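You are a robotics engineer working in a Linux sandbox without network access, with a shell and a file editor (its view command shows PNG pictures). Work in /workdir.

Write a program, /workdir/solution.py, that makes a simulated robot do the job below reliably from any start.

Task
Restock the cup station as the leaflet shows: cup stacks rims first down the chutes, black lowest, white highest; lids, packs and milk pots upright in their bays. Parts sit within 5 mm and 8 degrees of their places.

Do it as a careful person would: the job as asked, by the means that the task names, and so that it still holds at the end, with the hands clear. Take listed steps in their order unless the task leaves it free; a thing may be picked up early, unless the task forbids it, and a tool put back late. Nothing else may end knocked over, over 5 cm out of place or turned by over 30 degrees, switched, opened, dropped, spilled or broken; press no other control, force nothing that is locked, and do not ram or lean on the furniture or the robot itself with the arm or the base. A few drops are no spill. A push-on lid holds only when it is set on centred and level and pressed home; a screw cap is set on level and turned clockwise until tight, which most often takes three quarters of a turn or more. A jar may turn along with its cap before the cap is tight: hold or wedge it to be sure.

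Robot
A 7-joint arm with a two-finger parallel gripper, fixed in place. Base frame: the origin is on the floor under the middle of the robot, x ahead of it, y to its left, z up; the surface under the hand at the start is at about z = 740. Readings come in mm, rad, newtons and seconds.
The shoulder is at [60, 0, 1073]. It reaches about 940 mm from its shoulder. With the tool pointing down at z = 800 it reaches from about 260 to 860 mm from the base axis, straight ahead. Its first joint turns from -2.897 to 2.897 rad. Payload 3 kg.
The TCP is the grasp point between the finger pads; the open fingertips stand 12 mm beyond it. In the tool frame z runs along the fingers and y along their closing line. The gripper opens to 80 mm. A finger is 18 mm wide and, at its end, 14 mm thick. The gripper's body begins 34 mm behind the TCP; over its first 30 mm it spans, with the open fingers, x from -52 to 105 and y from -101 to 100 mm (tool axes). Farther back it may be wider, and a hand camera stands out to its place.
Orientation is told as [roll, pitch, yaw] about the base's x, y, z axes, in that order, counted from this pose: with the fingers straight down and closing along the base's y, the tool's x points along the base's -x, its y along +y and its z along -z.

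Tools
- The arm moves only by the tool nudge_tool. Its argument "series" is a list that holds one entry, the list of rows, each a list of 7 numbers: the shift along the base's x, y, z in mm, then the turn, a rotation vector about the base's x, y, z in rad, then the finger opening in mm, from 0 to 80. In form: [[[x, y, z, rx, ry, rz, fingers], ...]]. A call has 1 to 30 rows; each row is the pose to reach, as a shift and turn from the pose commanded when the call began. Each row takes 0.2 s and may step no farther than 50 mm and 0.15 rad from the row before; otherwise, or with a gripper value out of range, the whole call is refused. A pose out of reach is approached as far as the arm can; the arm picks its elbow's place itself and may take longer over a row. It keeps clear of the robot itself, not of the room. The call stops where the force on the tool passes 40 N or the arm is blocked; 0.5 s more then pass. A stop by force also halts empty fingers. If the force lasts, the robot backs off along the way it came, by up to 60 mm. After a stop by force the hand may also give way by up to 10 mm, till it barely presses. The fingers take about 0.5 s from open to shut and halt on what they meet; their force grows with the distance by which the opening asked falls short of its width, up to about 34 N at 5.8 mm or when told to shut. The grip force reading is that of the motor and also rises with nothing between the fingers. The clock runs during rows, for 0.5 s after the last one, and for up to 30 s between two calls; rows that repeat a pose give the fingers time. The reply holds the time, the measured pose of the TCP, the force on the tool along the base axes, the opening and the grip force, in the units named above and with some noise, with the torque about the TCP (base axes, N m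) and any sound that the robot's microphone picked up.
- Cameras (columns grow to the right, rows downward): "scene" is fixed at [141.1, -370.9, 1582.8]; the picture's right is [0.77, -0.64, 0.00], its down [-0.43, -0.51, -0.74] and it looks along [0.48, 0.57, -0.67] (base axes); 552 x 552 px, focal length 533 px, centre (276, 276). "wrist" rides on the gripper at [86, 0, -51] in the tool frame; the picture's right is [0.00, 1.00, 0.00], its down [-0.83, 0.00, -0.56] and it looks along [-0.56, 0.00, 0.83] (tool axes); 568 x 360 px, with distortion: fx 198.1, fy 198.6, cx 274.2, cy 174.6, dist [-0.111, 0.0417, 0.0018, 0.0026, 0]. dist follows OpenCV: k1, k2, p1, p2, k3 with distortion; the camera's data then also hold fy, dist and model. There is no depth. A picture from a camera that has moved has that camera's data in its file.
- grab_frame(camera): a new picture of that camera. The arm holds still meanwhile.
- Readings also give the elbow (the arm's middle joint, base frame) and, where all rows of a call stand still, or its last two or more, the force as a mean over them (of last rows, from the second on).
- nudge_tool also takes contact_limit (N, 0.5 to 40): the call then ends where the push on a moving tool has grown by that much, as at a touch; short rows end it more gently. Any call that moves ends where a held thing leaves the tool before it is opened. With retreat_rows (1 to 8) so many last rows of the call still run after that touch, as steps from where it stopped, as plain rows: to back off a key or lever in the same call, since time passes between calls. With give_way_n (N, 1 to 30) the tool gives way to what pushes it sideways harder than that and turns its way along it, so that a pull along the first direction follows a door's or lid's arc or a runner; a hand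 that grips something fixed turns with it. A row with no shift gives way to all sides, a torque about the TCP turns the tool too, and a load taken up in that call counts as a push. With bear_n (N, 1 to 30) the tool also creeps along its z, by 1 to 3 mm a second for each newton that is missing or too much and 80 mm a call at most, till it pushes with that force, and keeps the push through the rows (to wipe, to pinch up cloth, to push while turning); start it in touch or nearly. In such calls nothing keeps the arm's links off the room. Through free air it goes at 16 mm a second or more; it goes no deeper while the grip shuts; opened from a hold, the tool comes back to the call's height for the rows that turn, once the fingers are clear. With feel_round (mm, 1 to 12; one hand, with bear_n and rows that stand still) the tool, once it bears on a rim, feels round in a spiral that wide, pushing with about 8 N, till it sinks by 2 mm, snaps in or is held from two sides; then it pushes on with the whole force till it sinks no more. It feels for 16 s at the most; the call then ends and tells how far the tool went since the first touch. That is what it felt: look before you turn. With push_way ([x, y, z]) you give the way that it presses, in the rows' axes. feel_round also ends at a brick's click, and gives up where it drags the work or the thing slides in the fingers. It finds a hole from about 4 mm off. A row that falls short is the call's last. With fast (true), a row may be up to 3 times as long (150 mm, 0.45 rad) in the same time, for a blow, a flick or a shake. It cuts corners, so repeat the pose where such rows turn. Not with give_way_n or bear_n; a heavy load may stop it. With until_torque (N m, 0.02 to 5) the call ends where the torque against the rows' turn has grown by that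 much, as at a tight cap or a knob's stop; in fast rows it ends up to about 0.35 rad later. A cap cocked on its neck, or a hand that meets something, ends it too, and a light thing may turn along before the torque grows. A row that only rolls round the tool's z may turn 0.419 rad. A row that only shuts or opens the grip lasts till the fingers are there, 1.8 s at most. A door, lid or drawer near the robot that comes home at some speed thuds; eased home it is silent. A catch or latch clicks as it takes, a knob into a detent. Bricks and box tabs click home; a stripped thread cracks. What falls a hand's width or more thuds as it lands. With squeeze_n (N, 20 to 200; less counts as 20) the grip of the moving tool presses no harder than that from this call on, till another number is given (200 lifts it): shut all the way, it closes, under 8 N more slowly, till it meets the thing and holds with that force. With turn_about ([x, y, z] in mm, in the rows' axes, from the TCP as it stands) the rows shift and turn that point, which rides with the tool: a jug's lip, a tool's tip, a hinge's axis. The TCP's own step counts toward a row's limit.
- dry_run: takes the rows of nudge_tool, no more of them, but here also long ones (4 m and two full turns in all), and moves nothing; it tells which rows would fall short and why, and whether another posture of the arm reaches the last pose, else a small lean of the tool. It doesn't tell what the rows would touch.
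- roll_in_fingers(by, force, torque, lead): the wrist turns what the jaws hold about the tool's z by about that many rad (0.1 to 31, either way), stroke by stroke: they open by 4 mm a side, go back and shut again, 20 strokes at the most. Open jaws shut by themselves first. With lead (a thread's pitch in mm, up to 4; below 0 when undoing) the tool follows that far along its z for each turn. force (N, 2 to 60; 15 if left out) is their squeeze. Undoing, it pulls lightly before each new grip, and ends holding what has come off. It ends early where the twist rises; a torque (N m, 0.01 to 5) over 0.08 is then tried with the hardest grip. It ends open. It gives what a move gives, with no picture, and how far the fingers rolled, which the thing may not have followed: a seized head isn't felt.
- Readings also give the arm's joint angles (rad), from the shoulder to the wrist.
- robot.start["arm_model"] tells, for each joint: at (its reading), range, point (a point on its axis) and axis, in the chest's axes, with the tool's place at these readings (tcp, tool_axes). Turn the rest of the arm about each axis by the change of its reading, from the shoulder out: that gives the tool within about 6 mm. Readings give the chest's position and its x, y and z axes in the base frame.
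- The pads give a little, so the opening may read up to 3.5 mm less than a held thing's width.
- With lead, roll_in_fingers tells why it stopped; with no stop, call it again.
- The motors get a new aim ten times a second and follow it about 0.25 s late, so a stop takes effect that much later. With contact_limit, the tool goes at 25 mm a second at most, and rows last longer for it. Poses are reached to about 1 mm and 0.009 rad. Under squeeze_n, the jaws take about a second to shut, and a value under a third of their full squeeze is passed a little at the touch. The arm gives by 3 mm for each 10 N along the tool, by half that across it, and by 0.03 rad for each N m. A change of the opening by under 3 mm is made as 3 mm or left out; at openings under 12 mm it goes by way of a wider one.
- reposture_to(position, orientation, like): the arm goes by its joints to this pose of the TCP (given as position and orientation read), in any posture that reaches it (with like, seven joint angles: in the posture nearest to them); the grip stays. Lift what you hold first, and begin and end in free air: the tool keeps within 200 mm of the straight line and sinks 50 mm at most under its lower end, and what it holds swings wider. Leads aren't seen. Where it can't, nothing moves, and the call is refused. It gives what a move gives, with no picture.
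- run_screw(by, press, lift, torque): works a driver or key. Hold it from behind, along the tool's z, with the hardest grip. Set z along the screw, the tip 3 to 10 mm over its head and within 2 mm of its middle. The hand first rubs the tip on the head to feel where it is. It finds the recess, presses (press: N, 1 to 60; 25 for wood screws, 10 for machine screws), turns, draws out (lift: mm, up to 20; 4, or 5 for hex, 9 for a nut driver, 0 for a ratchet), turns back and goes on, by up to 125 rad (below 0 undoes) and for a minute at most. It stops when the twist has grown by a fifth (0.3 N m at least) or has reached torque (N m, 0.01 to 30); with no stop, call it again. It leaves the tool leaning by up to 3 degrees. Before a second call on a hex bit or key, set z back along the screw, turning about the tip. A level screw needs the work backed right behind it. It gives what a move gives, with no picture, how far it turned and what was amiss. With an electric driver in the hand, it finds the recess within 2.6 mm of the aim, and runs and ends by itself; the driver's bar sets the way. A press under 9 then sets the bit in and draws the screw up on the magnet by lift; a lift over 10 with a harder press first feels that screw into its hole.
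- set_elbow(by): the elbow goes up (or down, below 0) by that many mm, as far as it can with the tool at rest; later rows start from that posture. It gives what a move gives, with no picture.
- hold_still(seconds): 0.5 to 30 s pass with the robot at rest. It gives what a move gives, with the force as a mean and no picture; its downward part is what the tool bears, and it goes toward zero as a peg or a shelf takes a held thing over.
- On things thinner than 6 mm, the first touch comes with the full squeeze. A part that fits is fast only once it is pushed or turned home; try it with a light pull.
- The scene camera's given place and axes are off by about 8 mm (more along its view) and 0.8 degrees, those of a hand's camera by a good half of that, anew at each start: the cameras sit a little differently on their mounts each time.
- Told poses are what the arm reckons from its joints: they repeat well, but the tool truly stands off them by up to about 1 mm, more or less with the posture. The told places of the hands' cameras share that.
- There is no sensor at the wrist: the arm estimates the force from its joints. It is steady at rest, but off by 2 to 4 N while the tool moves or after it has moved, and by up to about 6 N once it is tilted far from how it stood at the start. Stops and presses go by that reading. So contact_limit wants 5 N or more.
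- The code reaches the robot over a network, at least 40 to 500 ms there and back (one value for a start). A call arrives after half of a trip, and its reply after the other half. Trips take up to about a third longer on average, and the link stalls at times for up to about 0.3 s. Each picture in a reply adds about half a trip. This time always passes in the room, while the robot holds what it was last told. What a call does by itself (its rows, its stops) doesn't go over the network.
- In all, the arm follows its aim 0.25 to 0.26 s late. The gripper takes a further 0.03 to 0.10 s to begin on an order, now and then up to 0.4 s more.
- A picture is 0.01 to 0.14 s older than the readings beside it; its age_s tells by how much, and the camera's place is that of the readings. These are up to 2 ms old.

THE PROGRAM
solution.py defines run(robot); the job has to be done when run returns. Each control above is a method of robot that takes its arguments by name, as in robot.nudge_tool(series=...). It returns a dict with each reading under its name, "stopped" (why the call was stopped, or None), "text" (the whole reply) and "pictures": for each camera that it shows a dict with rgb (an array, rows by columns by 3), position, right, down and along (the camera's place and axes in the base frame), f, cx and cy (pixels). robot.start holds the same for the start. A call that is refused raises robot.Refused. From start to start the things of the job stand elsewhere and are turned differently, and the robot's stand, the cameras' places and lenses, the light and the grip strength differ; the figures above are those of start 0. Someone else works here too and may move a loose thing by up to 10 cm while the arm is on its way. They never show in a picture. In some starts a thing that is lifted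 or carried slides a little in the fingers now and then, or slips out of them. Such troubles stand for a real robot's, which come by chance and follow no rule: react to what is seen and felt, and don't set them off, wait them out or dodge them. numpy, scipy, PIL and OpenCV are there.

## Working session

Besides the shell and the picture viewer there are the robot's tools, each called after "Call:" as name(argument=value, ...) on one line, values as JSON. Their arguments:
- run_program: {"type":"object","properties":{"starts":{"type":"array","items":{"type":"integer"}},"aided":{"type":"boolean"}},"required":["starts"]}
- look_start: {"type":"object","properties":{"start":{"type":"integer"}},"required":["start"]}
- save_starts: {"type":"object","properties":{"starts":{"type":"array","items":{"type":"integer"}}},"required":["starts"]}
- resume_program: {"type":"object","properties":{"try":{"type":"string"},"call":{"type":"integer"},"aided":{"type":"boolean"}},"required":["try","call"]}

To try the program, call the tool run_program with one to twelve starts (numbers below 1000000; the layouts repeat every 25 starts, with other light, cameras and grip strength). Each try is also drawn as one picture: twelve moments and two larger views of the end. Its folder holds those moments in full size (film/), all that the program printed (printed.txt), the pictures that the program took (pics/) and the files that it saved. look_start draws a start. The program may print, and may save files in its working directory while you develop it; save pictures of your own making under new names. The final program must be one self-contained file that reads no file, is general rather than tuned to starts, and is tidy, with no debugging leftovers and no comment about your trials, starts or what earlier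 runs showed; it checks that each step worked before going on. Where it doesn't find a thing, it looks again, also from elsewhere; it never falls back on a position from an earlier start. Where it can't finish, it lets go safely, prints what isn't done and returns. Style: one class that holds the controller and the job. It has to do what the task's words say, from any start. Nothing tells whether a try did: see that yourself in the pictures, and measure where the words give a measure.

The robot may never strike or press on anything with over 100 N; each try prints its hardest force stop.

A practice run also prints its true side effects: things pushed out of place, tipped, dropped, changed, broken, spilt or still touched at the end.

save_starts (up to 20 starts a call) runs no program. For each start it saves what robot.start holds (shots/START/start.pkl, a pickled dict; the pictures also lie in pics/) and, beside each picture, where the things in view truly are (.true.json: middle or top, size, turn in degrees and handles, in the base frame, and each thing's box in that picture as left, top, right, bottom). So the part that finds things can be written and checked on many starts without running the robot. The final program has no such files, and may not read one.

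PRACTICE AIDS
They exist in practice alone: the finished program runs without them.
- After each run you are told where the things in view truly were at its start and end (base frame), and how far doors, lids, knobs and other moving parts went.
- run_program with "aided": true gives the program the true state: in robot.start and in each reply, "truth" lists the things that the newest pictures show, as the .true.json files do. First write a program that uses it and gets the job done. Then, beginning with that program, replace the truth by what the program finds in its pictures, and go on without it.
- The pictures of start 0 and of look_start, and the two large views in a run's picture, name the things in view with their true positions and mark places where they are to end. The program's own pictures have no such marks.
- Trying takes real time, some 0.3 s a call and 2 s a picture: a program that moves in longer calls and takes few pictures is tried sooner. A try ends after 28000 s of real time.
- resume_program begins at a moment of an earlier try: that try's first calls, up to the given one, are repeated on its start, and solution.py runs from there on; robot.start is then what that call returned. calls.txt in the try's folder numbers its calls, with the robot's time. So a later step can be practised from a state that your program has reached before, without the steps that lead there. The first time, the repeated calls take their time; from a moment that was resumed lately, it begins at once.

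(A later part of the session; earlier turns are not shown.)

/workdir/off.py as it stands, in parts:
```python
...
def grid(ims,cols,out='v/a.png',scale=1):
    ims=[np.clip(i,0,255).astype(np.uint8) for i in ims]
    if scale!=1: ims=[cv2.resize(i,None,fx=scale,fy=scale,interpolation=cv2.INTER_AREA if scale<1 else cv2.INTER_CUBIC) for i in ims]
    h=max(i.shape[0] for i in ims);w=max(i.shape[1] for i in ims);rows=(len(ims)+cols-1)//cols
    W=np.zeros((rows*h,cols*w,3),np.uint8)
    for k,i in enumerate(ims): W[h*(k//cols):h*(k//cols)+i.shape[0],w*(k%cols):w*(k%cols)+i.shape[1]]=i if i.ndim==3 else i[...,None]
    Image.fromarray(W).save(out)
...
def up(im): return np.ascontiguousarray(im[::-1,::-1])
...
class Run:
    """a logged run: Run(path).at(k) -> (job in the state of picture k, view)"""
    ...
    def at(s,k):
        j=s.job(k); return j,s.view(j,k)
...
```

```bash
cd /workdir && cat src/e_path.py src/f_station.py src/g_parts.py
```

```text
    # ----- free paths -----

    def obstacles(self, without=None, layer=0):
        """All solids in the robot's frame, the table first; a layer on it may stand for loose parts."""
        column = ring(115, 0) + self.shoulder * (1, 1, 0)
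        solids = [block((-2000, 2000), (-2000, 2000), (0, TABLE + layer)),
                  solid(column, column + Z * (self.shoulder[2] + 110))]
        return solids + moved(self.station, STATION) + self.shelf + self.part_solids(without or self.held)

    def part_solids(self, without=None):
        return [s for part in self.parts if part is not without for s in moved(part.pose, part.kind.solids)]

    @staticmethod
    def hand_points(opening):
        finger = FINGER_POINTS + Y * opening / 2
        return np.vstack([PALM_POINTS, finger, finger * (1, -1, 1)])

    def moving_points(self):
        """The hand and its load, with room for the load to slide, in the tool's frame."""
        points = self.hand_points(self.reading["grip_width"])
        if self.held:
            kind = self.held.kind
            load = np.vstack([kind.points, kind.points[kind.points[:, 2] < 1] - SAG * kind.height * Z])
            points = np.vstack([points, carry(self.held.hold, load)])
        return points

    def arm_room(self, joints, solids):
        """How far the forearm and the wrist stay from the solids."""
        _, points, axes = self.forward(joints)
        forearm = points[:, 5:6] - np.arange(0, 400, 35)[:, None] * axes[:, 4:5]
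        flank = [forearm[:, :5] + side * axes[:, 5:6] for side in (40, 75)]
        centres = np.concatenate([forearm, *flank, (points[:, 5:6] + points[:, 6:]) / 2], 1)
        return clearance(centres, solids[:1] + solids[2:], 100) - 57

    def layer(self):
        """The height of the tallest part that may still stand anywhere on the table."""
        return max([slot.sort.kind.height for slot in self.slots if not slot.part], default=CUP.height)

    def detours(self, start, goal):
        """Joint angles by way of which the arm may get round something between two postures."""
        bases = np.linspace(start, goal, 3)
        tools = self.forward(bases)[0]
        inward = unit((self.shoulder - tools[:, :3, 3]) * (1, 1, 0))
        steps = [pose(Z * rise + inward * pull) @ tools
                 for rise, pull in product((0, 45, 100, 170, 260), (0, 60, 130, 210))][1:]
        near, reached = self.inverse(np.concatenate(steps), np.tile(bases, (len(steps), 1)), 18)
        far = start + (goal - start) * self.random.random((60, 7))
        far[:, [1, 3, 5]] += self.random.uniform((-0.9, -0.8, -0.2), (0, 0.2, 0.6), (60, 3))
        lane = pose(lattice((-250, -170, -80, 80, 170, 250), (-165, -195), (45 + self.layer(), 150)))
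        lane = self.station @ lane[:, None] @ spin(Z, range(0, 360, 45)) @ DOWN
        front, usable = self.postures(lane.reshape(-1, 4, 4))
        joints = np.vstack([near[reached], far, front[usable & bool(self.held)]])
        return joints[self.strain(joints) < 1]

    def route(self, goal):
        """The stops of a short way to some joint angles that is clear and keeps a load low."""
        stops, points = np.array([self.joints(), goal]), self.moving_points()
        solids = self.obstacles(layer=self.layer())

        def room(joints, points):
            tools = self.forward(joints)[0]
            return np.minimum(clearance(carry(tools, points), solids, 20), self.arm_room(joints, solids))

        ends, spare = self.forward(stops)[0][:, :3, 3], room(stops, points)

        def clear(joints, points):
            away = norm(self.forward(joints)[0][:, None, :3, 3] - ends, axis=2)
            return room(joints, points) >= np.minimum(18, (spare - 2 + away / 10).min(1))

        def passable(first, last):
            way = np.linspace(first, last, int(norm((last - first) * LEVERS) / 15) + 2)
            return clear(way[::3], points[::8]).all() and clear(way, points).all()

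        if passable(*stops):
            return stops[1:]
        detours = self.detours(*stops)
        stops = np.vstack([stops, detours[clear(detours, points)]])
        _, depth, height = carry(inv(self.station), self.forward(stops)[0][:, :3, 3]).T
        fall = (height + 6 * np.maximum(-200 - depth, 0)) * bool(self.held)
        costs = norm((stops[:, None] - stops) * LEVERS, axis=2) * (1 + (fall[:, None] + fall) / 200) + 80
        checked = set()
        while True:
            before = dijkstra(costs, indices=1, return_predecessors=True)[1]
            if before[0] < 0:
                raise Setback("no free way for the arm")
            chain = [0]
            while chain[-1] != 1:
                chain.append(before[chain[-1]])
            for leg in zip(chain, chain[1:]):
                if leg not in checked and not passable(*stops[list(leg)]):
                    costs[leg] = costs[leg[::-1]] = 0
                    break
                checked.add(leg)
            else:
                return stops[chain[1:]]

    def travel(self, goal):
        for joints in self.route(goal):
            self.swing(joints)

    def vantage(self, point, distance, side, tilt=20):
        """Joint angles that aim the camera at a point, or None.

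        The camera stands to the given side of the hand, in degrees from the station's
        front. Where that is out of reach or too near to something, the view leans.
        """
        sight = spin(Y, -20)[:3, 2]
        outward = unit((point - self.shoulder) * (1, 1, 0))
        leans, sides = np.array(list(product((0, 12, -12, 24, 36, 48), (0, 25, -25)))).T
        upright = pose(turn=difference(np.eye(4), self.station)[1]) @ spin(Z, 90 + side + sides)
        tools = (pose(point) @ spin(np.cross(outward, Z), leans) @ upright @ spin(Y, tilt) @ DOWN
                 @ pose(-distance * sight - CAMERA))
        joints, reached = self.postures(tools)
        solids = self.obstacles(layer=self.layer())
        room = clearance(carry(tools, self.moving_points()), solids, 40)
        good = np.flatnonzero(reached & (room > 25) & (self.arm_room(joints, solids) > 25)
                              & (self.strain(joints) < 1))
        return joints[good[0]] if len(good) else None

    def look_at(self, point, distance, side, tilt=20):
        """A list with a picture of a point of the station's frame; empty if none can be had."""
        joints = self.vantage(carry(self.station, [point])[0], distance, side, tilt)
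        if joints is None:
            return []
        self.travel(joints)
        return [self.look()]

    # ----- finding the station -----

    def guess_station(self, views):
        """The likeliest poses of the dark station on the light table, best first."""
        step = 8
        xs, ys = np.arange(-200, 1200, step), np.arange(-1100, 1100, step)
        both = (-185, -175, -165, 165, 175, 185)
        layers = ((0, 0.7, lattice(range(-220, 221, 10), (-135, -125), [0])),
                  (0, 0.3, lattice((-235, 235), range(-120, 0, 10), [0])),
                  (PLATE_TOP, 0.7, lattice(range(-95, 96, 10), (-95, -85, -75), [0])),
                  (PLATE_TOP, -0.4, lattice(range(-95, 96, 10), (-45, -25, -5), [0])),
                  (PLATE_TOP, -0.4, lattice((-135, -125, 125, 135), range(-95, 0, 10), [0])),
                  (70, -0.3, lattice(range(-95, 96, 10), (20, 35, 50), [0])),
                  (70, -0.4, lattice(both, range(-90, 100, 15), [0])),
                  (150, -0.2, lattice(both, range(0, 100, 15), [0])))
        maps = {z: 0 for z, _, _ in layers}
        for view, z in product(views, maps):
            light = np.minimum(view.grey / np.percentile(view.grey, 90), 0.7) - 0.4
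            light, valid = self.flatten(view, light, self.floor_grid(pose(Z * TABLE), xs, ys, z))
            maps[z] = maps[z] + cv2.GaussianBlur(light * valid, (0, 0), 0.7) / len(views)
        found = []
        for yaw in range(0, 360, 4):
            score = 0
            for z, weight, points in layers:
                kernel = np.zeros((71, 71), np.float32)
                cells = (carry(spin(Z, yaw), points) / step).round().astype(int) + 35
                np.add.at(kernel, (cells[:, 1], cells[:, 0]), weight / len(points))
                score += cv2.filter2D(maps[z], -1, kernel, borderType=cv2.BORDER_CONSTANT)
            facing = (xs * np.sin(yaw * DEG) - ys[:, None] * np.cos(yaw * DEG)) < -200
            _, best, _, (column, row) = cv2.minMaxLoc(score * facing)
            found.append((best, pose((xs[column], ys[row], TABLE)) @ spin(Z, yaw)))
        return sorted(found, key=lambda entry: -entry[0])

    def station_edges(self, view, frame):
        """The edges of the milk plate and its wells, the foot and the towers that are in sight."""
        eye = carry(inv(frame), [self.eye(view)[:3, 3]])[0]
        rims = np.vstack([edge(ring(WELL_RADIUS, 0, 48)[::-1] + well, 1) for well in WELLS])
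        level = np.vstack([rims, edge(PLATE.corners[[1, 5, 7, 3]], 1)])
        facing = (np.cross(level[:, 3:6], Z) * unit(eye - level[:, :3])).sum(1)
        foot = silhouette(FOOT.corners, eye, -1, 8)
        edges = np.vstack([level[np.r_[facing[:len(rims)] > -0.1, facing[len(rims):] < 0]],
                           foot[~hidden(eye, foot[:, :3], [PLATE])]])
        edges = edges[~hidden(eye, edges[:, :3], TOWERS + [PACK_BAYS] + LID_BAYS)]
        for x, side in zip(TOWER_FACES, (-X, X, -X, X)):
            line = edge([(x, y, z) for y, z in TOWER_SIDE], -1, 6, closed=False)
            rim, toward = np.cross(X, line[:, 3:6]), eye - line[:, :3]
            line[:, 3:6] *= np.sign((np.cross(line[:, 3:6], toward) * (rim + side)).sum(1))[:, None]
            grazed = (toward @ side > 0) != ((toward * rim).sum(1) > 0)
            backed = hidden(eye, eye + 4 * (2.5 * (rim + side) - toward), TOWERS + [PACK_BAYS])
            edges = np.vstack([edges, line[grazed & ~backed]])
        return edges[self.in_sight(view, carry(frame, edges[:, :3]), self.part_solids())]

    def seek_station(self, view, span, degrees):
        """The pose near the one believed at which the station's edges fit a picture best."""
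        shifts = np.arange(-span, span + 1, 2.5)
        turns = spin(Z, np.arange(-degrees, degrees + 0.1, 1.25))
        steps = (pose(lattice(shifts, shifts, [0]))[:, None] @ turns).reshape(-1, 4, 4)
        return self.seek([view], lambda *seen: self.station_edges(*seen)[::3], self.station,
                         self.station @ steps)

    def calibrate(self, views):
        """Finds the station's pose and the error of the camera's mount together."""
        slack = np.array([4, 4, 4, 0.012, 0.012, 0.012, 10, 10, 0.05])
        marks = np.vstack([WELLS, lattice((-170, 170), [-60], [100])])
        start = self.station

        def place(numbers):
            self.mount = pose(numbers[:3], numbers[3:6])
            self.station = start @ pose((*numbers[6:8], 0), Z * numbers[8])
            return self.station

        def misses(numbers):
            points = carry(place(numbers), marks)
            return np.concatenate([*((self.project(view, points) - seen).ravel()
                                     for view, seen in sightings), numbers / slack])

        rough = np.zeros(9)
        for span in (25, 10):
            sightings = [(view, self.project(view, carry(self.seek_station(view, span, 1.25)[1], marks)))
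                         for view in views]
            rough = least_squares(misses, rough, loss="cauchy", f_scale=2, x_scale=slack).x
            place(rough)
        fine, quality = self.fit(views, self.station_edges, lambda numbers: place(rough + numbers), slack)
        place(rough + fine)
        return quality

    def find_shelf(self, views):
        """Places the shelf by its own and the leaflet's edges; tells how well they fit."""
        towers = moved(self.station, TOWERS)

        def model(view, frame):
            eye = carry(inv(frame), [self.eye(view)[:3, 3]])[0]
            board = silhouette(SHELF_BOARD.corners, eye, 0, 12)
            edges = np.vstack([board[~hidden(eye, board[:, :3], SHELF[1:2])], edge(LEAFLET, 1, 12)])
            return edges[self.in_sight(view, carry(frame, edges[:, :3]), towers)]

        frame = self.station @ pose(Y * 175)
        for xs, ys, yaws in (([0], range(-60, 91, 3), range(-12, 13)), (range(-120, 121, 3), [0], [0]),
                             (range(-4, 5, 2), range(-4, 5, 2), np.arange(-1, 1.1, 0.5))):
            steps = (pose(lattice(xs, ys, [0]))[:, None] @ spin(Z, yaws)).reshape(-1, 4, 4)
            score, frame = self.seek(views, model, frame, frame @ steps)
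        self.shelf = moved(frame, SHELF + WALLS)
        return score

    # ----- finding the parts -----

    def furniture(self):
        return moved(self.station, TOWERS + [PACK_BAYS, PLATE] + LID_BAYS) + self.shelf

    def tones(self, view):
        """Lightness and warmth of each pixel, against the table's colour in that picture."""
        if view.tones is None:
            spots = carry(self.station, lattice(range(-600, 601, 30), range(-220, 400, 30), [0]))
            spots = spots[self.in_sight(view, spots, self.furniture() + moved(self.station, [FOOT]))]
            if len(spots) > 15:
                white = np.median(sample(view.smooth, self.project(view, spots)), 0)
            else:
                white = np.percentile(view.smooth, 85, axis=(0, 1))
            colour = view.smooth / np.maximum(white, 30).astype(np.float32)
            light = colour.mean(2)
            view.tones = np.dstack([light, (colour[..., 0] - colour[..., 2]) / (light + 0.03)])
        return view.tones

    @staticmethod
    def painted(tones, paint):
        return ((tones > paint[::2]) & (tones < paint[1::2])).all(-1)

    def outline(self, part):
        """The edge model of a part among the other things."""
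        others = self.furniture() + self.part_solids(part) if part is not self.held else []

        def model(view, frame):
            eye = carry(inv(frame), [self.eye(view)[:3, 3]])[0]
            step = max(1.5, norm(eye - Z * part.kind.height / 2) / 70)
            lines = [(silhouette(body.corners, eye, 0, step), body) for body in part.sort.outlined]
            lines += [(edge(mark, 0, step), None) for mark in part.kind.marks if eye[2] > mark[0, 2] + 5]
            edges = np.vstack([
                line[~hidden(eye, line[:, :3], [body for body in part.kind.bodies if body is not own])]
                for line, own in lines])
            return edges[self.in_sight(view, carry(frame, edges[:, :3]), others)]

        return model

    def colour_match(self, part, views):
        """The share of a part's surface that shows the paints of its sort."""
        others = self.furniture() + self.part_solids(part)
        shares = []
        for patch, paint in part.sort.patches:
            points, normals = carry(part.pose, patch[:, :3]), patch[:, 3:] @ part.pose[:3, :3].T
            hits = []
            for view in views:
                slant = (unit(self.eye(view)[:3, 3] - points) * normals).sum(1)
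                seen = points[((slant > 0.25) | (slant == 0)) & self.in_sight(view, points, others)]
                hits += list(self.painted(self.pick_pixels(self.tones(view), self.project(view, seen)), paint))
            if len(hits) > 4:
                shares.append(np.mean(hits))
        return min(shares, default=0)

    def best_views(self, part, views, count=4):
        """The pictures that show most of a part from nearest."""
        model = self.outline(part)
        middle = carry(part.pose, [Z * part.kind.height / 2])
        near = [view for view in views if self.in_sight(view, middle, [])[0]]
        sizes = [len(model(view, part.pose)) for view in near]
        return [near[k] for k in np.argsort(sizes)[::-1][:count] if sizes[k] > 12]

    def likeness(self, part, views):
        """How well a part's edges and colours fit the pictures, up to 1."""
        edges = self.seek(views, self.outline(part), part.pose, part.pose[None])[0]
        return edges * min(1, 0.2 + self.colour_match(part, views))

    def refine(self, part, views, reaches=(3, 2, 1.5)):
        """Shifts and turns a part on the table till it fits the pictures."""
        start = part.pose

        def place(numbers):
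            frame = pose(turn=Z * numbers[2]) @ start
            frame[:3, 3] = start[:3, 3] + (*numbers[:2], 0)
            return frame

        slack = (5, 5, 1e-6 if part.kind.disc and start[2, 2] ** 2 > 0.9 else 0.15)
        part.pose = place(self.fit(views, self.outline(part), place, slack, reaches)[0])

    def hints(self, kind, views):
        """Places where a part of some kind may stand, by its round top or its filling's colour."""
        xs, ys = np.arange(-640, 640, 2.0), np.arange(-330, 420, 2.0)
        radius, z = kind.disc or (0, 75)
        grid = self.floor_grid(self.station, xs, ys, z)
        offsets = np.arange(-16, 17) * 2.0
        spokes = offsets + 1j * offsets[:, None]
        kernel = np.exp(-((np.abs(spokes) - radius) / 1.8) ** 2)
        kernel = kernel / kernel.sum() * np.exp(2j * np.angle(spokes))
        total, weights = 0, 0.4
        for view in views:
            eye = self.eye(view)[:3, 3]
            if kind.disc:
                flat, valid = self.flatten(view, view.smooth, grid)
                down, across = np.gradient(flat, axis=(0, 1))
                power = (across ** 2 + down ** 2).sum(2) + (view.grain / 1.5) ** 2
                score = (cv2.filter2D((across ** 2 - down ** 2).sum(2) / power, -1, kernel.real)
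                         + cv2.filter2D((2 * across * down).sum(2) / power, -1, kernel.imag))
            else:
                filled = sum(self.painted(self.tones(view), paint) for paint in (WOOD, GOLD, NAVY)) > 0
                flat, valid = self.flatten(view, filled.astype(np.float32), grid)
                score = cv2.GaussianBlur(flat, (0, 0), 5) - 0.5 * cv2.GaussianBlur(flat, (0, 0), 16)
            coarse = grid[2::5, 2::5]
            free = ~hidden(eye, coarse.reshape(-1, 3), self.furniture()).reshape(coarse.shape[:2])
            steep = free * unit(eye - coarse)[..., 2].clip(0) ** 3
            weight = cv2.erode(cv2.resize(steep, valid.shape[::-1]) * valid, np.ones((9, 9)))
            total, weights = total + weight * score, weights + weight
        score = cv2.GaussianBlur(total / weights, (0, 0), 0.8)
        peaks = (score == cv2.dilate(score, np.ones((21, 21)))) & (score > 0.13)
        return (grid[peaks] - z * Z)[np.argsort(-score[peaks])]

    def room_for(self, part):
        """Whether a part could be where it is believed to be, for the other things there."""
        points = carry(part.pose, part.kind.points)[None]
        return clearance(points, moved(self.station, STATION) + self.shelf + self.part_solids(part), 1)[0] > -4.5

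    def classify(self, part, sorts, views):
        """Gives a part the sort whose colours it shows best; tells how well."""
        matches = []
        for part.sort in sorts:
            matches.append(self.colour_match(part, views))
        part.sort = sorts[np.argmax(matches)]
        return max(matches)

    def examine(self, sorts, spot, views):
        """The best account of an upright part of one of some like sorts near a spot."""
        part = Record(kind=sorts[0].kind, sort=sorts[0], pose=pose(spot), slot=None, score=0)
        views = self.best_views(part, views)
        if not views:
            return part
        if self.classify(part, sorts, views) < 0.15:
            return part
        if not part.kind.disc:
            model, shifts = self.outline(part), pose(lattice(range(-15, 16, 3), range(-15, 16, 3), [0]))
            frames = part.pose @ spin(Z, range(0, 180, 10))
            part.pose = max((self.seek(views, model, frame, shifts @ frame) for frame in frames),
                            key=lambda entry: entry[0])[1]
            self.classify(part, sorts, views)
        self.refine(part, views)
        part.score = self.likeness(part, views) * self.room_for(part)
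        return part

    def missing(self, sort):
        return sort.count - sum(part.sort is sort for part in self.parts)

    def forget(self, part):
        self.parts = [other for other in self.parts if other is not part]

    def find_parts(self, views):
        """Adds the parts that the pictures show and that are still missing."""
        for kind in (CUP, PACK, LID, POT):
            sorts = [sort for sort in SORTS if sort.kind is kind]
            wanted = sum(self.missing(sort) for sort in sorts)
            if not wanted:
                continue
            solids = moved(self.station, [FOOT]) + self.part_solids()
            spots = [spot for spot in self.hints(kind, views)
                     if clearance(spot[None, None] + 3 * Z, solids, 10)[0] > 8]
            found = [self.examine(sorts, spot, views) for spot in spots[:wanted + 6]]
            for part in sorted(found, key=lambda part: -part.score):
                if part.score > LIKENESS and self.missing(part.sort) and self.room_for(part):
                    self.parts.append(part)
```

```bash
cd /workdir && cat src/h_plan.py src/i_hand.py devbase.py dev2.py off.py p2.py p9.py par.sh
```

```text
    # ----- planning -----

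    @staticmethod
    def grasp(level, lean, skew=0, roll=0):
        """The tool's pose in a part's frame; with a lean over 0 the camera is on top."""
        return (pose(np.multiply.outer(level, Z)) @ spin(Z, skew) @ spin(Y, lean) @ spin(X, roll)
                @ DOWN @ inv(PADS))

    @staticmethod
    def worth(room):
        """What some room round the hand is worth: the first few mm count most."""
        return room + 2 * np.minimum(room - 6, 0)

    def approach(self, part, frames, holds, costs, opening, back, like=None):
        """The best of some ways to bring the hand to a part's pose and away again, or None.

        The hand comes down from a safe height and covers the last stretch against the
        vector back. Room counts for a way; its cost, strained joints and a posture unlike
        the one given count against it.
        """
        solids, hand = self.obstacles(part), self.hand_points(opening)
        frames, holds = np.broadcast_arrays(frames, holds)
        tools, room = frames @ inv(holds), np.full(len(frames), np.inf)
        for points in (hand[::8], hand):
            rows = np.flatnonzero(room > LEAST_ROOM)
            room[rows] = clearance(carry(tools[rows], points), solids, AMPLE_ROOM)
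        rows = np.flatnonzero(room > LEAST_ROOM)
        best = None
        for elbow in (0, 1, -1):
            prices = costs[rows] + 8 * abs(elbow)
            if not len(rows) or best and best.merit > (self.worth(room[rows]) - prices).max() - 1:
                break
            joints, reached = self.postures(tools[rows], elbow)
            strain = self.strain(joints)
            usable = reached & (strain < 1) & (self.arm_room(joints, solids) > LEAST_ROOM)
            prices += np.abs(joints - (joints if like is None else like)) @ (0, 0, 1.5, 0, 1.5, 0, 0.5)
            hopes = self.worth(room[rows]) - prices - 5 * strain
            for k in [k for k in np.argsort(-hopes) if usable[k]][:20]:
                if best and best.merit > hopes[k] - 1:
                    break
                plan = Record(frame=frames[rows[k]], hold=holds[rows[k]], opening=opening, back=back)
                if self.lead_away(part, plan, joints[k], solids):
                    plan.merit -= prices[k]
                    best = plan if not best or plan.merit > best.merit else best
        return best

    def lead_away(self, part, plan, joints, solids):
        """Completes a plan with the best climb to the safe height; tells whether there is one."""
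        tool = plan.frame @ inv(plan.hold)
        hand = carry(tool, self.hand_points(plan.opening))
        load = carry(plan.frame, part.kind.points)
        shares, drifts = np.linspace(0, 1, 7), np.array([0, -0.3, 0.5, -0.7, 1, -1.2])
        near = (clearance(hand + np.outer(shares, plan.back)[:, None], solids, AMPLE_ROOM) + shares).min()
        if near < LEAST_ROOM:
            return False
        lowest = min(hand[:, 2].min(), load[:, 2].min() - SAG * part.kind.height)
        rise = max(15, TABLE + self.layer() + 18 - lowest - plan.back[2])
        climbs = rise * (Z + np.outer(drifts, unit((tool[:3, 3] - self.shoulder) * (1, 1, 0))))
        ways = plan.back + climbs[:, None] * shares[:, None] ** 1.5
        stops = pose(ways[:, ::2]) @ tool
        angles, reached = self.inverse(stops.reshape(-1, 4, 4), joints, 18)
        rooms = np.where(reached, self.arm_room(angles, solids), -1).reshape(-1, 4).min(1)
        strains = np.maximum(self.strain(angles).reshape(-1, 4).max(1), self.strain(joints))
        plan.merit = -np.inf
        for k in np.flatnonzero((rooms > LEAST_ROOM) & (strains < 1)):
            room, cost = min(near, rooms[k]), 5 * strains[k] + abs(drifts[k])
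            if self.worth(room) - cost > plan.merit:
                room = min(room, clearance(hand + ways[k, 1:, None], solids, AMPLE_ROOM).min(),
                           clearance(load + ways[k, 1:, None], solids, AMPLE_ROOM).min() + 4)
                if room > LEAST_ROOM and self.worth(room) - cost > plan.merit:
                    plan.merit, plan.room = self.worth(room) - cost, room
                    plan.high, plan.joints = stops[k, -1], angles[4 * k + 3]
        return plan.merit > -np.inf

    def plan_pick(self, part, hold, like=None):
        """How to take a part from the table so that it is held in some way."""
        turns = spin(Z, HANDLING[part.kind.name].turns)
        return self.approach(part, part.pose @ turns, hold, np.zeros(len(turns)),
                             part.kind.width + PICK_GAP, 50 * Z, like)

    def plan_release(self, part, slot, hold):
        """How to put a part that is held in some way into its place."""
        handling = HANDLING[part.kind.name]
        seat, turns = self.station @ slot.seat, spin(Z, handling.turns)
        frames = np.concatenate([seat @ release @ turns for _, release in handling.releases])
        costs = np.repeat([cost for cost, _ in handling.releases], len(turns)).astype(float)
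        if part.kind is CUP:
            costs += 2 * (1 + (frames @ inv(hold))[:, :3, 0] @ seat[:3, 1])
        return self.approach(part, frames, hold, costs, part.kind.width + RELEASE_GAP,
                             seat[:3, 2] * (handling.depth + 12), np.zeros(7))

    def plan_transfer(self, slot, parts):
        """Of some parts, the one that best goes to a place, with the ways to do it; or None."""
        best, handling = None, HANDLING[slot.sort.kind.name]
        for level, lean in product(handling.levels, handling.leans):
            cost = abs(lean) / 15 + (level - handling.levels[0]) / 3
            if best and best.merit > 3 * AMPLE_ROOM - cost - 5:
                continue
            hold = inv(self.grasp(level, lean))
            release = self.plan_release(parts[0], slot, hold)
            for part in parts:
                if release and (not best or AMPLE_ROOM + 2 * release.merit - cost > best.merit + 1):
                    pick = self.plan_pick(part, hold, release.joints)
                    merit = pick and pick.merit + 2 * release.merit - cost
                    if pick and (not best or merit > best.merit):
                        best = Record(part=part, pick=pick, release=release, merit=merit)
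        return best

    def plan_rescue(self, part):
        """Any way to take a part off the table, be it askew, or None."""
        handling, leans = HANDLING[part.kind.name], (0, 12, -12, 25, -25, 37, -37, 50, -50, 65, 80)
        if part.kind is not PACK:
            groups = [(part.kind.width, lattice(handling.levels, leans, range(0, 360, 12)), 0)]
        else:
            grips = lattice((74, 90), leans, range(0, 360, 15))
            narrow = np.abs(grips[:, 2] % 180 - 90) < 20
            groups = [(width, grips[which], roll) for roll in (0, 12, -12, 22, -22)
                      for width, which in ((PACK.width, ~narrow), (25, narrow))]
        best = None
        for width, grips, roll in groups:
            if best and best.merit > AMPLE_ROOM - abs(roll) / 4 - 2:
                continue
            levels, slants, skews = grips.T
            costs = abs(roll) / 4 + np.abs(slants) / 40 + (levels - levels.min()) / 10
            if part.kind is PACK:
                costs += np.abs((skews + 45) % 90 - 45) / 8
            plan = self.approach(part, part.pose, inv(self.grasp(levels, slants, skews, roll)), costs,
                                 width + PICK_GAP, 50 * Z)
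            best = plan if plan and (not best or plan.merit > best.merit) else best
        return best

    # ----- handling the parts -----

    def shift_station(self, frame):
        self.station = frame
        for slot in self.slots:
            if slot.part:
                slot.part.pose = frame @ slot.seat

    def sight_station(self, view):
        """The station's pose as one picture shows it, and how well it fits."""
        def place(numbers):
            return self.station @ pose(numbers[:3], Z * numbers[3])

        numbers, quality = self.fit([view], self.station_edges, place, (2, 2, 1, 0.01))
        return place(numbers), quality

    def sight_load(self, view):
        """Measures how the part lies in the fingers; tells how well that fits the picture.

        It may have slid along its axis or swung round the pads since it was gripped.
        """
        part, model, pads = self.held, self.outline(self.held), view.tool @ PADS

        def fitted(start, slide, swing):
            def place(numbers):
                frame = pads @ pose(turn=numbers[3:]) @ inv(pads) @ start
                return pose(numbers[:3] @ ways) @ frame

            ways = np.array([np.cross(pads[:3, 1], start[:3, 2]), pads[:3, 1], start[:3, 2]])
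            numbers, quality = self.fit([view], model, place, (0.6, 0.8, slide, 0.006, swing, 0.01))
            return quality, place(numbers)

        kept = view.tool @ part.grip
        quality, part.pose = fitted(kept, 0.25, 0.012)
        slides = np.arange(-6, 0.3 * part.kind.height, 1.5)
        narrowed = part.gap - self.reading["grip_width"]
        slides = slides[(np.abs(slides * part.kind.taper - narrowed) < 0.9) | (part.kind.taper == 0)]
        least, sunk = quality + 0.12, kept @ pose(np.outer(-slides, Z))
        for turns in np.arange(-24, 25).reshape(7, 7) if least < 1 and len(slides) else []:
            trials = (pads @ spin(Y, turns) @ inv(pads))[:, None] @ sunk
            score, frame = fitted(self.seek([view], model, kept, trials.reshape(-1, 4, 4))[1], 1, 0.03)
            if score > max(least, quality):
                quality, part.pose = score, frame
                part.grip, part.gap = inv(view.tool) @ frame, self.reading["grip_width"]
        part.hold = inv(view.tool) @ part.pose
        return quality

    def press(self, goal):
        """Moves the tool to a pose unless it meets something; returns how far short it stays."""
        self.glide(goal, touch=7)
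        return norm(difference(self.tool(), goal)[0])

    def take(self, part, plan):
        """Picks a part off the table."""
        self.grip(plan.opening)
        self.travel(plan.joints)
        grasp = inv(part.pose) @ plan.frame @ inv(plan.hold)
        views = [self.look()]
        self.refine(part, views)
        self.glide(pose(plan.back) @ part.pose @ grasp)
        views.append(self.look())
        self.refine(part, views)
        self.settle(pose(plan.back) @ part.pose @ grasp)
        if self.press(part.pose @ grasp) > 3:
            raise Setback(f"the fingers met something on the way to the {part.sort.name}")
        part.gap = self.grip(0)
        if abs(part.gap - part.kind.width) > 6:
            raise Setback(f"the {part.sort.name} is not in the fingers")
        part.hold = part.grip = plan.hold
        self.held = part
        self.glide(pose(plan.back) @ self.tool())
        self.glide(plan.high)
        self.sight_load(self.look())

    def aim(self, goal):
        """The tool's pose that gives the held part a pose in the station's frame, by a new picture."""
        view = self.look()
        self.sight_load(view)
        return self.sight_station(view)[0] @ goal @ inv(self.held.hold)

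    def put(self, slot, plan):
        """Brings the held part to its place and lets go."""
        part = self.held
        goal, back = inv(self.station) @ plan.frame, pose(plan.back)
        self.travel(plan.joints)
        self.press(back @ self.aim(goal))
        for offset in PROBES:
            tool = self.aim(slot.seat @ pose(offset) @ inv(slot.seat) @ goal)
            self.settle(back @ tool)
            short = self.press(tool)
            self.note("short", short)
            if short < 6:
                break
            self.glide(back @ tool)
        else:
            raise Setback(f"the {part.sort.name} does not go in")
        self.look()
        self.held, part.slot, slot.part = None, slot, part
        self.shift_station(self.station)
        self.grip(plan.opening)
        self.glide(back @ tool)
        self.glide(plan.high)
        self.look()

import pickle, time, sys, traceback
np.set_printoptions(precision=1,suppress=True,linewidth=200)
def err(A,B):
    D=inv(A)@B; return np.r_[D[:3,3],Rotation.from_matrix(D[:3,:3]).as_rotvec()/DEG]
class Logged(Restocker):
    def __init__(s,robot):
        s.log=[]; s.notes=[]; s.t0=time.time(); s.tag=''; super().__init__(robot)
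    def note(s,*a):
        s.notes.append(f'[{len(s.log)}] '+' '.join(str(round(float(x),2) if isinstance(x,(float,np.floating)) else x) for x in a))
    def state(s):
        return dict(mount=s.mount,station=s.station,shelf=s.shelf,parts=[(p.sort.name,p.pose,[k for k,q in enumerate(s.slots) if q is p.slot],p.hold if p is s.held else None) for p in s.parts])
    def look(s):
        if s.held: s.held.pose=s.tool()@s.held.hold
        r=s.robot.grab_frame(camera="wrist"); p=r['pictures']['wrist']; v=s.view(p); v.truth=r.get('truth'); v.n=len(s.log)
        f=sys._getframe(1)
        s.log.append(dict(tag=f'{s.tag} {f.f_code.co_name}',picture={k:x for k,x in p.items() if k!='rgb'},reading={k:x for k,x in s.reading.items() if k not in('pictures','truth')},truth=r.get('truth'),state=s.state()))
        return v
    def sight_load(s,view,*a):
        q=super().sight_load(view,*a); p=s.held
        s.note('  load',q,err(PADS,p.hold@inv(p.nominal)@PADS) if hasattr(p,'nominal') else ''); return q
    def sight_station(s,view,*a):
        f,q=super().sight_station(view,*a); s.note('  stat',q,err(s.station,f)[[0,1,2,5]]); return f,q
    def heed(s,r):
        if r['stopped']: s.note('  STOP',r['stopped'][:70],r['wrist_force'])
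        super().heed(r)
    def grip(s,o):
        w=super().grip(o)
        if o==0: s.note('  width',w)
        return w
    def take(s,part,plan,*a):
        part.nominal=plan.hold; p0=part.pose; s.note('TAKE',part.sort.name,carry(inv(s.station),[p0[:3,3]])[0],'room',plan.room,'q',plan.joints)
        return super().take(part,plan,*a)
    def save(s):
        pickle.dump(dict(start={k:x for k,x in s.robot.start.items() if k!='pictures'},log=s.log,end=s.state()),open('log.pkl','wb'))
        open('notes.txt','w').write('\n'.join(s.notes)+'\n')
def run(robot):
    j=Logged(robot); p=robot.start['pictures']
    try:
        j.station=j.guess_station([j.view(p['wrist']),j.view(p['scene'],False)])[0][1]
        j.shelf=moved(j.station,[solid([(x,y,z) for x in(-330,330) for y,z in((120,0),(120,130),(300,390),(500,390),(500,0))])])
        vs=[]
        for d,side,tilt in ((310,0,0),(330,0,-20),(290,-70,20),(340,-125,5),(230,0,20),(290,70,20),(340,125,5)):
            vs+=j.look_at((0,-86,20),d,side,tilt)
        for x,y in ((-400,150),(-400,-60),(-300,-230),(0,-230),(0,100),(300,-230),(400,-60),(400,150)):
            pt=carry(j.station,[(x,y,50)])[0]; b=(pt-j.shoulder)@j.station[:3,:3]
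            vs+=j.look_at((x,y,50),350,np.degrees(np.arctan2(b[1],b[0]))-90,10)
        j.station=j.seek_station(vs[0],40,7.5)[1]
        j.note('cal',j.calibrate(vs[:7]+vs[9:13]),j.find_shelf([vs[k] for k in (1,7,11,13,14)]))
        j.find_parts(vs); j.note('parts',len(j.parts))
        for n,slot in enumerate(j.slots):
            j.tag=str(n); t=j.plan_transfer(slot,[p for p in j.parts if p.sort is slot.sort and not p.slot])
            if not t: j.note('NO PLAN',n); continue
            try:
                j.take(t.part,t.pick); rel=t.release
                if norm(err(t.part.hold,t.pick.hold)[:3])>6:
                    rel=j.plan_release(t.part,slot,t.part.hold) or rel; print(n,'slid',end='; ')
                j.note('PUT',n,'room',rel.room,'q',rel.joints)
                j.put(slot,rel)
            except Setback as e:
                j.note('SETBACK',e); pt=carry(inv(j.station),[j.tool()[:3,3]])[0]; print(n,e,pt.round(),end='; ')
                if j.held: raise
                j.tag='drop'; j.look(); j.grip(80); j.glide(pose(100*Z)@j.tool()); j.forget(t.part)
                for side in (0,70,-70): j.look_at((*pt[:2],30),330,side,10)
    except Exception as e: j.note('ERR',traceback.format_exc()); print('ERR',repr(e))
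    j.save(); print(round(time.time()-j.t0),j.reading['clock'])
import pickle, json, glob, time, sys
from core import *
from PIL import Image
class Fake:
    def __init__(s,start): s.start=start
def job(i,cls=Restocker): return cls(Fake(pickle.load(open(f'shots/{i}/start.pkl','rb'))))
def truth(i): return json.load(open(f'shots/{i}/pics/000_scene.true.json'))['things']
def stpose(things):
    st=[x for x in things if 'station' in x['name']][0]
    return pose((*st['centre'][:2],740))@spin(Z,st['yaw'])
def err(A,B):
    D=inv(A)@B; return np.r_[D[:3,3],Rotation.from_matrix(D[:3,:3]).as_rotvec()/DEG]
def grid(ims,cols,out='v/a.png',scale=1):
    ims=[np.clip(i,0,255).astype(np.uint8) for i in ims]
    if scale!=1: ims=[cv2.resize(i,None,fx=scale,fy=scale,interpolation=cv2.INTER_AREA if scale<1 else cv2.INTER_CUBIC) for i in ims]
    h=max(i.shape[0] for i in ims);w=max(i.shape[1] for i in ims);rows=(len(ims)+cols-1)//cols
    W=np.zeros((rows*h,cols*w,3),np.uint8)
    for k,i in enumerate(ims): W[h*(k//cols):h*(k//cols)+i.shape[0],w*(k%cols):w*(k%cols)+i.shape[1]]=i if i.ndim==3 else i[...,None]
    Image.fromarray(W).save(out)
np.set_printoptions(precision=2,suppress=True,linewidth=200)
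def dataset(path,cls=Restocker):
    d=pickle.load(open(path+'/log.pkl','rb')); j=cls(Fake(d['start'])); vs=[]
    for e in d['log']:
        j.reading=e['reading']; v=j.view(e['picture']); v.tag=e['tag']; v.truth=e.get('truth'); v.entry=e; vs.append(v)
    return j,vs,d
def up(im): return np.ascontiguousarray(im[::-1,::-1])
def true_parts(things):
    out=[]
    for t in things:
        n=t['name']
        if 'station' in n or 'leaf' in n: continue
        kind=CUP if 'cup' in n else LID if 'lid' in n else POT if 'pot' in n else PACK
        out.append(Record(kind=kind,sort=n.split()[0],pose=pose((*t['centre'][:2],740))@spin(Z,t['yaw'])))
    return out
class Run:
    """a logged run: Run(path).at(k) -> (job in the state of picture k, view)"""
    def __init__(s,path,cls=Restocker):
        s.path='runs/'+path; s.d=pickle.load(open(s.path+'/log.pkl','rb')); s.log=s.d['log']; s.cls=cls
        s.files=sorted(glob.glob(s.path+'/pics/*_wrist.png'),key=lambda f:int(f.split('/')[-1].split('_')[0]))[-len(s.log):]
    def rgb(s,k): return np.array(Image.open(s.files[k]).convert('RGB'))
    def job(s,k):
        j=s.cls(Fake(s.d['start'])); e=s.log[k]; st=e['state']; j.reading=e['reading']; j.mount,j.station,j.shelf=st['mount'],st['station'],st['shelf']
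        for n,p,sl,h in st['parts']:
            so=[x for x in SORTS if x.name==n][0]; q=Record(kind=so.kind,sort=so,pose=p,slot=j.slots[sl[0]] if sl else None,score=1,hold=h); j.parts.append(q)
            if sl: j.slots[sl[0]].part=q
            if h is not None: j.held=q
        return j
    def view(s,j,k):
        r=j.reading; j.reading=s.log[k]['reading']; v=j.view(dict(s.log[k]['picture'],rgb=s.rgb(k))); j.reading=r; v.truth=s.log[k]['truth']; v.n=k; return v
    def at(s,k):
        j=s.job(k); return j,s.view(j,k)
def draw(j,v,parts=(),station=False,scale=2):
    im=cv2.resize(np.clip(v.rgb,0,255).astype(np.uint8),None,fx=scale,fy=scale,interpolation=cv2.INTER_CUBIC)
    sets=[(carry(p.pose,j.outline(p)(v,p.pose)[:,:3]),(255,0,0)) for p in parts]
    if station: sets.append((carry(j.station,j.station_edges(v,j.station)[:,:3]),(0,255,0)))
    for pts,c in sets:
        for x,y in ((j.project(v,pts)+.5)*scale-.5).round().astype(int):
            if 0<=x<im.shape[1] and 0<=y<im.shape[0]: im[y,x]=c
    return im
from off import *
cal=pickle.load(open('cal.pkl','rb'))
def load(i):
    j=job(i); j.mount,j.station=cal[i]; ps,j.shelf=pickle.load(open(f'v/parts{i}.pkl','rb'))
    ps=[e for e in ps if 'pot' in e[0]]+[(q.sort+' '+q.kind.name,q.pose) for q in true_parts(truth(i)) if q.kind is not POT]
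    for n,p in ps:
        so=[s for s in SORTS if s.name==n][0]; j.parts.append(Record(kind=so.kind,sort=so,pose=p,slot=None,score=1))
    return j
def fill(j,n):
    for sl in j.slots[:n]:
        c=[p for p in j.parts if p.sort is sl.sort and not p.slot]
        if c: p=c[0]; p.slot=sl; sl.part=p; p.pose=j.station@sl.seat
if __name__=='__main__':
  for i in range(1,13):
    j=load(i); print(i,'shoulder in station',carry(inv(j.station),[j.shoulder])[0].round())
  print(j.arm.low,j.arm.high)
  for i,n in ((1,3),(1,13),(1,18),(9,3),(9,18),(2,13)):
    j=load(i); fill(j,n); sl=j.slots[n]; p=[p for p in j.parts if p.sort is sl.sort and not p.slot][0]; H=HANDLING[p.kind.name]
    seat=j.station@sl.seat; frames=np.concatenate([seat@r@spin(Z,H.turns) for _,r in H.releases]); hand=j.hand_points(p.kind.width+8); S=j.obstacles(p)
    for lean in H.leans:
        T=frames@j.grasp(p.kind,lean); room=clearance(carry(T,hand),S,12); k=np.flatnonzero(room>2)
        if not len(k): print(i,n,lean,'no room',room.max()); continue
        o=[]
        for w in (0*Z,seat[:3,2]*(H.depth+12),seat[:3,2]*(H.depth+12)+Z*100):
            q,ok=j.inverse(pose(w)@T[k]); o.append((int(ok.sum()),int((ok&(j.strain(q)<1)).sum()),int((ok&(j.arm_room(q,S)>2)).sum())))
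        print(i,n,lean,len(k),room.max().round(1),o,bool(j.plan_release(p,sl,inv(j.grasp(p.kind,lean)))))
from p2 import *
# full offline plan incl. routes
def setq(j,q,w):
    T=j.forward(q[None])[0][0]; j.reading=dict(j.reading); j.reading.update({'joint angles':list(q),'grip_width':w,'position':T[:3,3],'orientation':Rotation.from_matrix((T@DOWN)[:3,:3]).as_euler('xyz')})
def go(j,q,w,out,n):
    t=time.time()
    try:
        r=j.route(q); z=j.forward(np.vstack([j.joints(),r]))[0][:,:3,3]; z=carry(inv(j.station),z)
        if len(r)>3 or time.time()-t>4 or (j.held and z[:,2].max()>(340 if n<12 else 160)): out.append(f'{n}{"L" if j.held else "e"}:{len(r)}legs z{z[:,2].max():.0f} y{z[:,1].min():.0f} {time.time()-t:.0f}s')
    except Setback: out.append(f'{n}{"L" if j.held else "e"}:NOWAY {time.time()-t:.0f}s')
    setq(j,q,w)
if __name__=='__main__':
  f=lambda a:f'{a.room:.0f}'+('F' if abs(a.joints[4])>1.6 else '')+('E' if abs(a.joints[2])>0.7 else '')
  for i in map(int,sys.argv[1:]):
    j=load(i); t=time.time(); out=[]
    for n,sl in enumerate(j.slots):
        c=[p for p in j.parts if p.sort is sl.sort and not p.slot]
        b=j.plan_transfer(sl,c)
        if not b: p=c[0]; out.append(f'FAIL{n}')
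        else:
            p=b.part; d=inv(j.station@sl.seat)@b.release.frame
            if p.kind is LID or min(b.pick.room,b.release.room)<5 or set('EF')&set(f(b.pick)+f(b.release)): out.append(f'{n}={f(b.pick)}/{f(b.release)}'+(f'd{d[2,3]:.0f}' if p.kind in (LID,POT) else ''))
            go(j,b.pick.joints,p.kind.width,out,n); j.held=p; p.hold=b.pick.hold
            go(j,b.release.joints,p.kind.width+12,out,n); j.held=None
        p.slot=sl; sl.part=p; p.pose=j.station@sl.seat
    print(i,f'{time.time()-t:.0f}s',' '.join(out),flush=True)
#!/bin/bash
# par.sh script args... : splits args over two processes
export OMP_NUM_THREADS=1; cd /workdir; s=$1; shift; a=(); b=(); k=0
for x in "$@"; do if [ $((k%2)) = 0 ]; then a+=($x); else b+=($x); fi; k=$((k+1)); done
(timeout 570 python3 $s "${a[@]}" > v/pa.txt 2>&1 &  timeout 570 python3 $s "${b[@]}" > v/pb.txt 2>&1; wait); cat v/pa.txt v/pb.txt
```

View /workdir/start0/pics/000_scene.png

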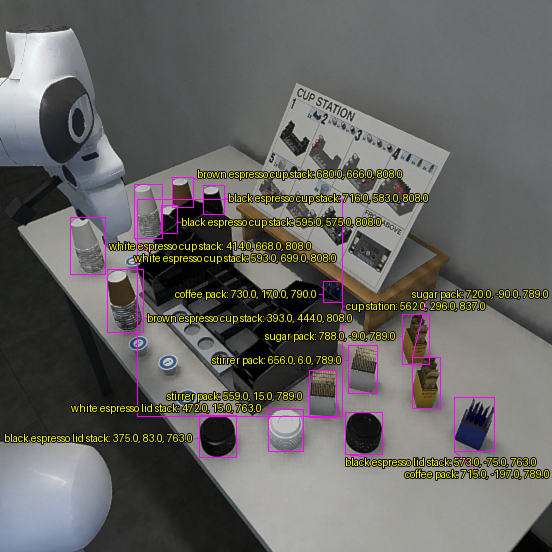

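```bash
cd /workdir && ls v | head -80; ls runs; ls runs/* | head -60
```

```text
a.png
b.png
l1
p1a.txt
p1b.txt
pa.txt
parts1.pkl
parts10.pkl
parts11.pkl
parts12.pkl
parts13.pkl
parts14.pkl
parts15.pkl
parts16.pkl
parts17.pkl
parts18.pkl
parts19.pkl
parts2.pkl
parts20.pkl
parts21.pkl
parts22.pkl
parts23.pkl
parts24.pkl
parts3.pkl
parts4.pkl
parts5.pkl
parts6.pkl
parts7.pkl
parts8.pkl
parts9.pkl
pb.txt
q11_011_start1.pkl
q11_012_start2.pkl
002_start3
004_start0
005_start0
006_start0
007_start0
008_start0
009_start1
009_start10
009_start11
009_start12
009_start13
009_start14
009_start15
009_start16
009_start17
009_start18
009_start19
009_start2
009_start20
009_start21
009_start22
009_start23
009_start24
009_start3
009_start4
009_start5
009_start6
009_start7
009_start8
009_start9
010_start13
010_start14
010_start15
010_start16
010_start17
010_start18
010_start19
010_start20
010_start21
010_start22
010_start23
010_start24
011_start1
011_start2
012_start13
012_start15
012_start2
012_start22
012_start23
012_start3
runs/002_start3:
pics

runs/004_start0:
calls.txt
film
film.png
pics
printed.txt
solution.py

runs/005_start0:
calls.txt
film
film.png
pics
printed.txt
shots.pkl
solution.py

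runs/006_start0:
calls.txt
film
film.png
pics
printed.txt
solution.py

runs/007_start0:
calls.txt
film
film.png
pics
printed.txt
solution.py

runs/008_start0:
calls.txt
film
film.png
pics
printed.txt
solution.py

runs/009_start1:
calls.txt
film
film.png
log.pkl
pics
printed.txt
solution.py

runs/009_start10:
calls.txt
film
film.png
log.pkl
pics
printed.txt
```

```bash
cd /workdir && cat > lf.py <<'E'
from off import *
r=Run('012_start2')
best=None
for k in range(len(r.log)):
    j,v=r.at(k) if k in (1,11) else (None,None)
print(len(r.log))
import glob
print(glob.glob('runs/00[4-8]_start0/pics/*wrist.png')[:80])
E
python3 lf.py; ls runs/012_start2; grep -n "leaf" *.py | head
```

```text
60
['runs/008_start0/pics/076_wrist.png', 'runs/008_start0/pics/155_wrist.png', 'runs/008_start0/pics/066_wrist.png', 'runs/008_start0/pics/111_wrist.png', 'runs/008_start0/pics/000_wrist.png', 'runs/008_start0/pics/031_wrist.png', 'runs/008_start0/pics/146_wrist.png', 'runs/008_start0/pics/198_wrist.png', 'runs/008_start0/pics/023_wrist.png', 'runs/008_start0/pics/149_wrist.png', 'runs/008_start0/pics/107_wrist.png', 'runs/008_start0/pics/192_wrist.png', 'runs/008_start0/pics/028_wrist.png', 'runs/008_start0/pics/189_wrist.png', 'runs/008_start0/pics/117_wrist.png', 'runs/008_start0/pics/035_wrist.png', 'runs/008_start0/pics/070_wrist.png', 'runs/006_start0/pics/007_wrist.png', 'runs/006_start0/pics/053_wrist.png', 'runs/006_start0/pics/042_wrist.png', 'runs/006_start0/pics/071_wrist.png', 'runs/006_start0/pics/010_wrist.png', 'runs/006_start0/pics/004_wrist.png', 'runs/006_start0/pics/065_wrist.png', 'runs/006_start0/pics/032_wrist.png', 'runs/006_start0/pics/048_wrist.png', 'runs/006_start0/pics/037_wrist.png', 'runs/006_start0/pics/000_wrist.png', 'runs/006_start0/pics/044_wrist.png',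 'runs/006_start0/pics/019_wrist.png', 'runs/006_start0/pics/002_wrist.png', 'runs/006_start0/pics/025_wrist.png', 'runs/006_start0/pics/056_wrist.png', 'runs/006_start0/pics/023_wrist.png', 'runs/006_start0/pics/014_wrist.png', 'runs/006_start0/pics/058_wrist.png', 'runs/006_start0/pics/012_wrist.png', 'runs/006_start0/pics/051_wrist.png', 'runs/006_start0/pics/068_wrist.png', 'runs/006_start0/pics/021_wrist.png', 'runs/006_start0/pics/028_wrist.png', 'runs/006_start0/pics/039_wrist.png', 'runs/006_start0/pics/016_wrist.png', 'runs/006_start0/pics/030_wrist.png', 'runs/006_start0/pics/062_wrist.png', 'runs/006_start0/pics/046_wrist.png', 'runs/006_start0/pics/035_wrist.png', 'runs/007_start0/pics/004_wrist.png', 'runs/007_start0/pics/008_wrist.png', 'runs/007_start0/pics/013_wrist.png', 'runs/007_start0/pics/000_wrist.png', 'runs/007_start0/pics/017_wrist.png', 'runs/004_start0/pics/000_wrist.png', 'runs/004_start0/pics/002_wrist.png', 'runs/005_start0/pics/007_wrist.png', 'runs/005_start0/pics/036_wrist.png', 'runs/005_start0/pics/034_wrist.png', 'runs/005_start0/pics/010_wrist.png', 'runs/005_start0/pics/004_wrist.png', 'runs/005_start0/pics/000_wrist.png', 'runs/005_start0/pics/031_wrist.png', 'runs/005_start0/pics/019_wrist.png', 'runs/005_start0/pics/002_wrist.png', 'runs/005_start0/pics/014_wrist.png', 'runs/005_start0/pics/012_wrist.png', 'runs/005_start0/pics/026_wrist.png', 'runs/005_start0/pics/021_wrist.png', 'runs/005_start0/pics/028_wrist.png', 'runs/005_start0/pics/017_wrist.png', 'runs/005_start0/pics/024_wrist.png']
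calls.txt
film
film.png
log.pkl
notes.txt
pics
printed.txt
solution.py
core.py:1:"""Restocks the cup station as its leaflet shows.
core.py:215:# The shelf with the leaflet, from the middle of its front edge, and the walls round the table.
core.py:304:# What belongs where, in the leaflet's order.
core.py:820:        """Places the shelf by its own and the leaflet's edges; tells how well they fit."""
off.py:31:        if 'station' in n or 'leaf' in n: continue
solution.py:1:"""Restocks the cup station as its leaflet shows.
solution.py:215:# The shelf with the leaflet, from the middle of its front edge, and the walls round the table.
solution.py:304:# What belongs where, in the leaflet's order.
solution.py:820:        """Places the shelf by its own and the leaflet's edges; tells how well they fit."""
```

```bash
cd /workdir && cat > lf.py <<'E'
from off import *
fs=sorted(glob.glob('runs/005_start0/pics/*wrist.png'))
grid([up(np.array(Image.open(f).convert('RGB'))) for f in fs[1:13]],4,scale=0.6)
print(fs[1:13])
E
python3 lf.py
```

```text
['runs/005_start0/pics/002_wrist.png', 'runs/005_start0/pics/004_wrist.png', 'runs/005_start0/pics/007_wrist.png', 'runs/005_start0/pics/010_wrist.png', 'runs/005_start0/pics/012_wrist.png', 'runs/005_start0/pics/014_wrist.png', 'runs/005_start0/pics/017_wrist.png', 'runs/005_start0/pics/019_wrist.png', 'runs/005_start0/pics/021_wrist.png', 'runs/005_start0/pics/024_wrist.png', 'runs/005_start0/pics/026_wrist.png', 'runs/005_start0/pics/028_wrist.png']
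```

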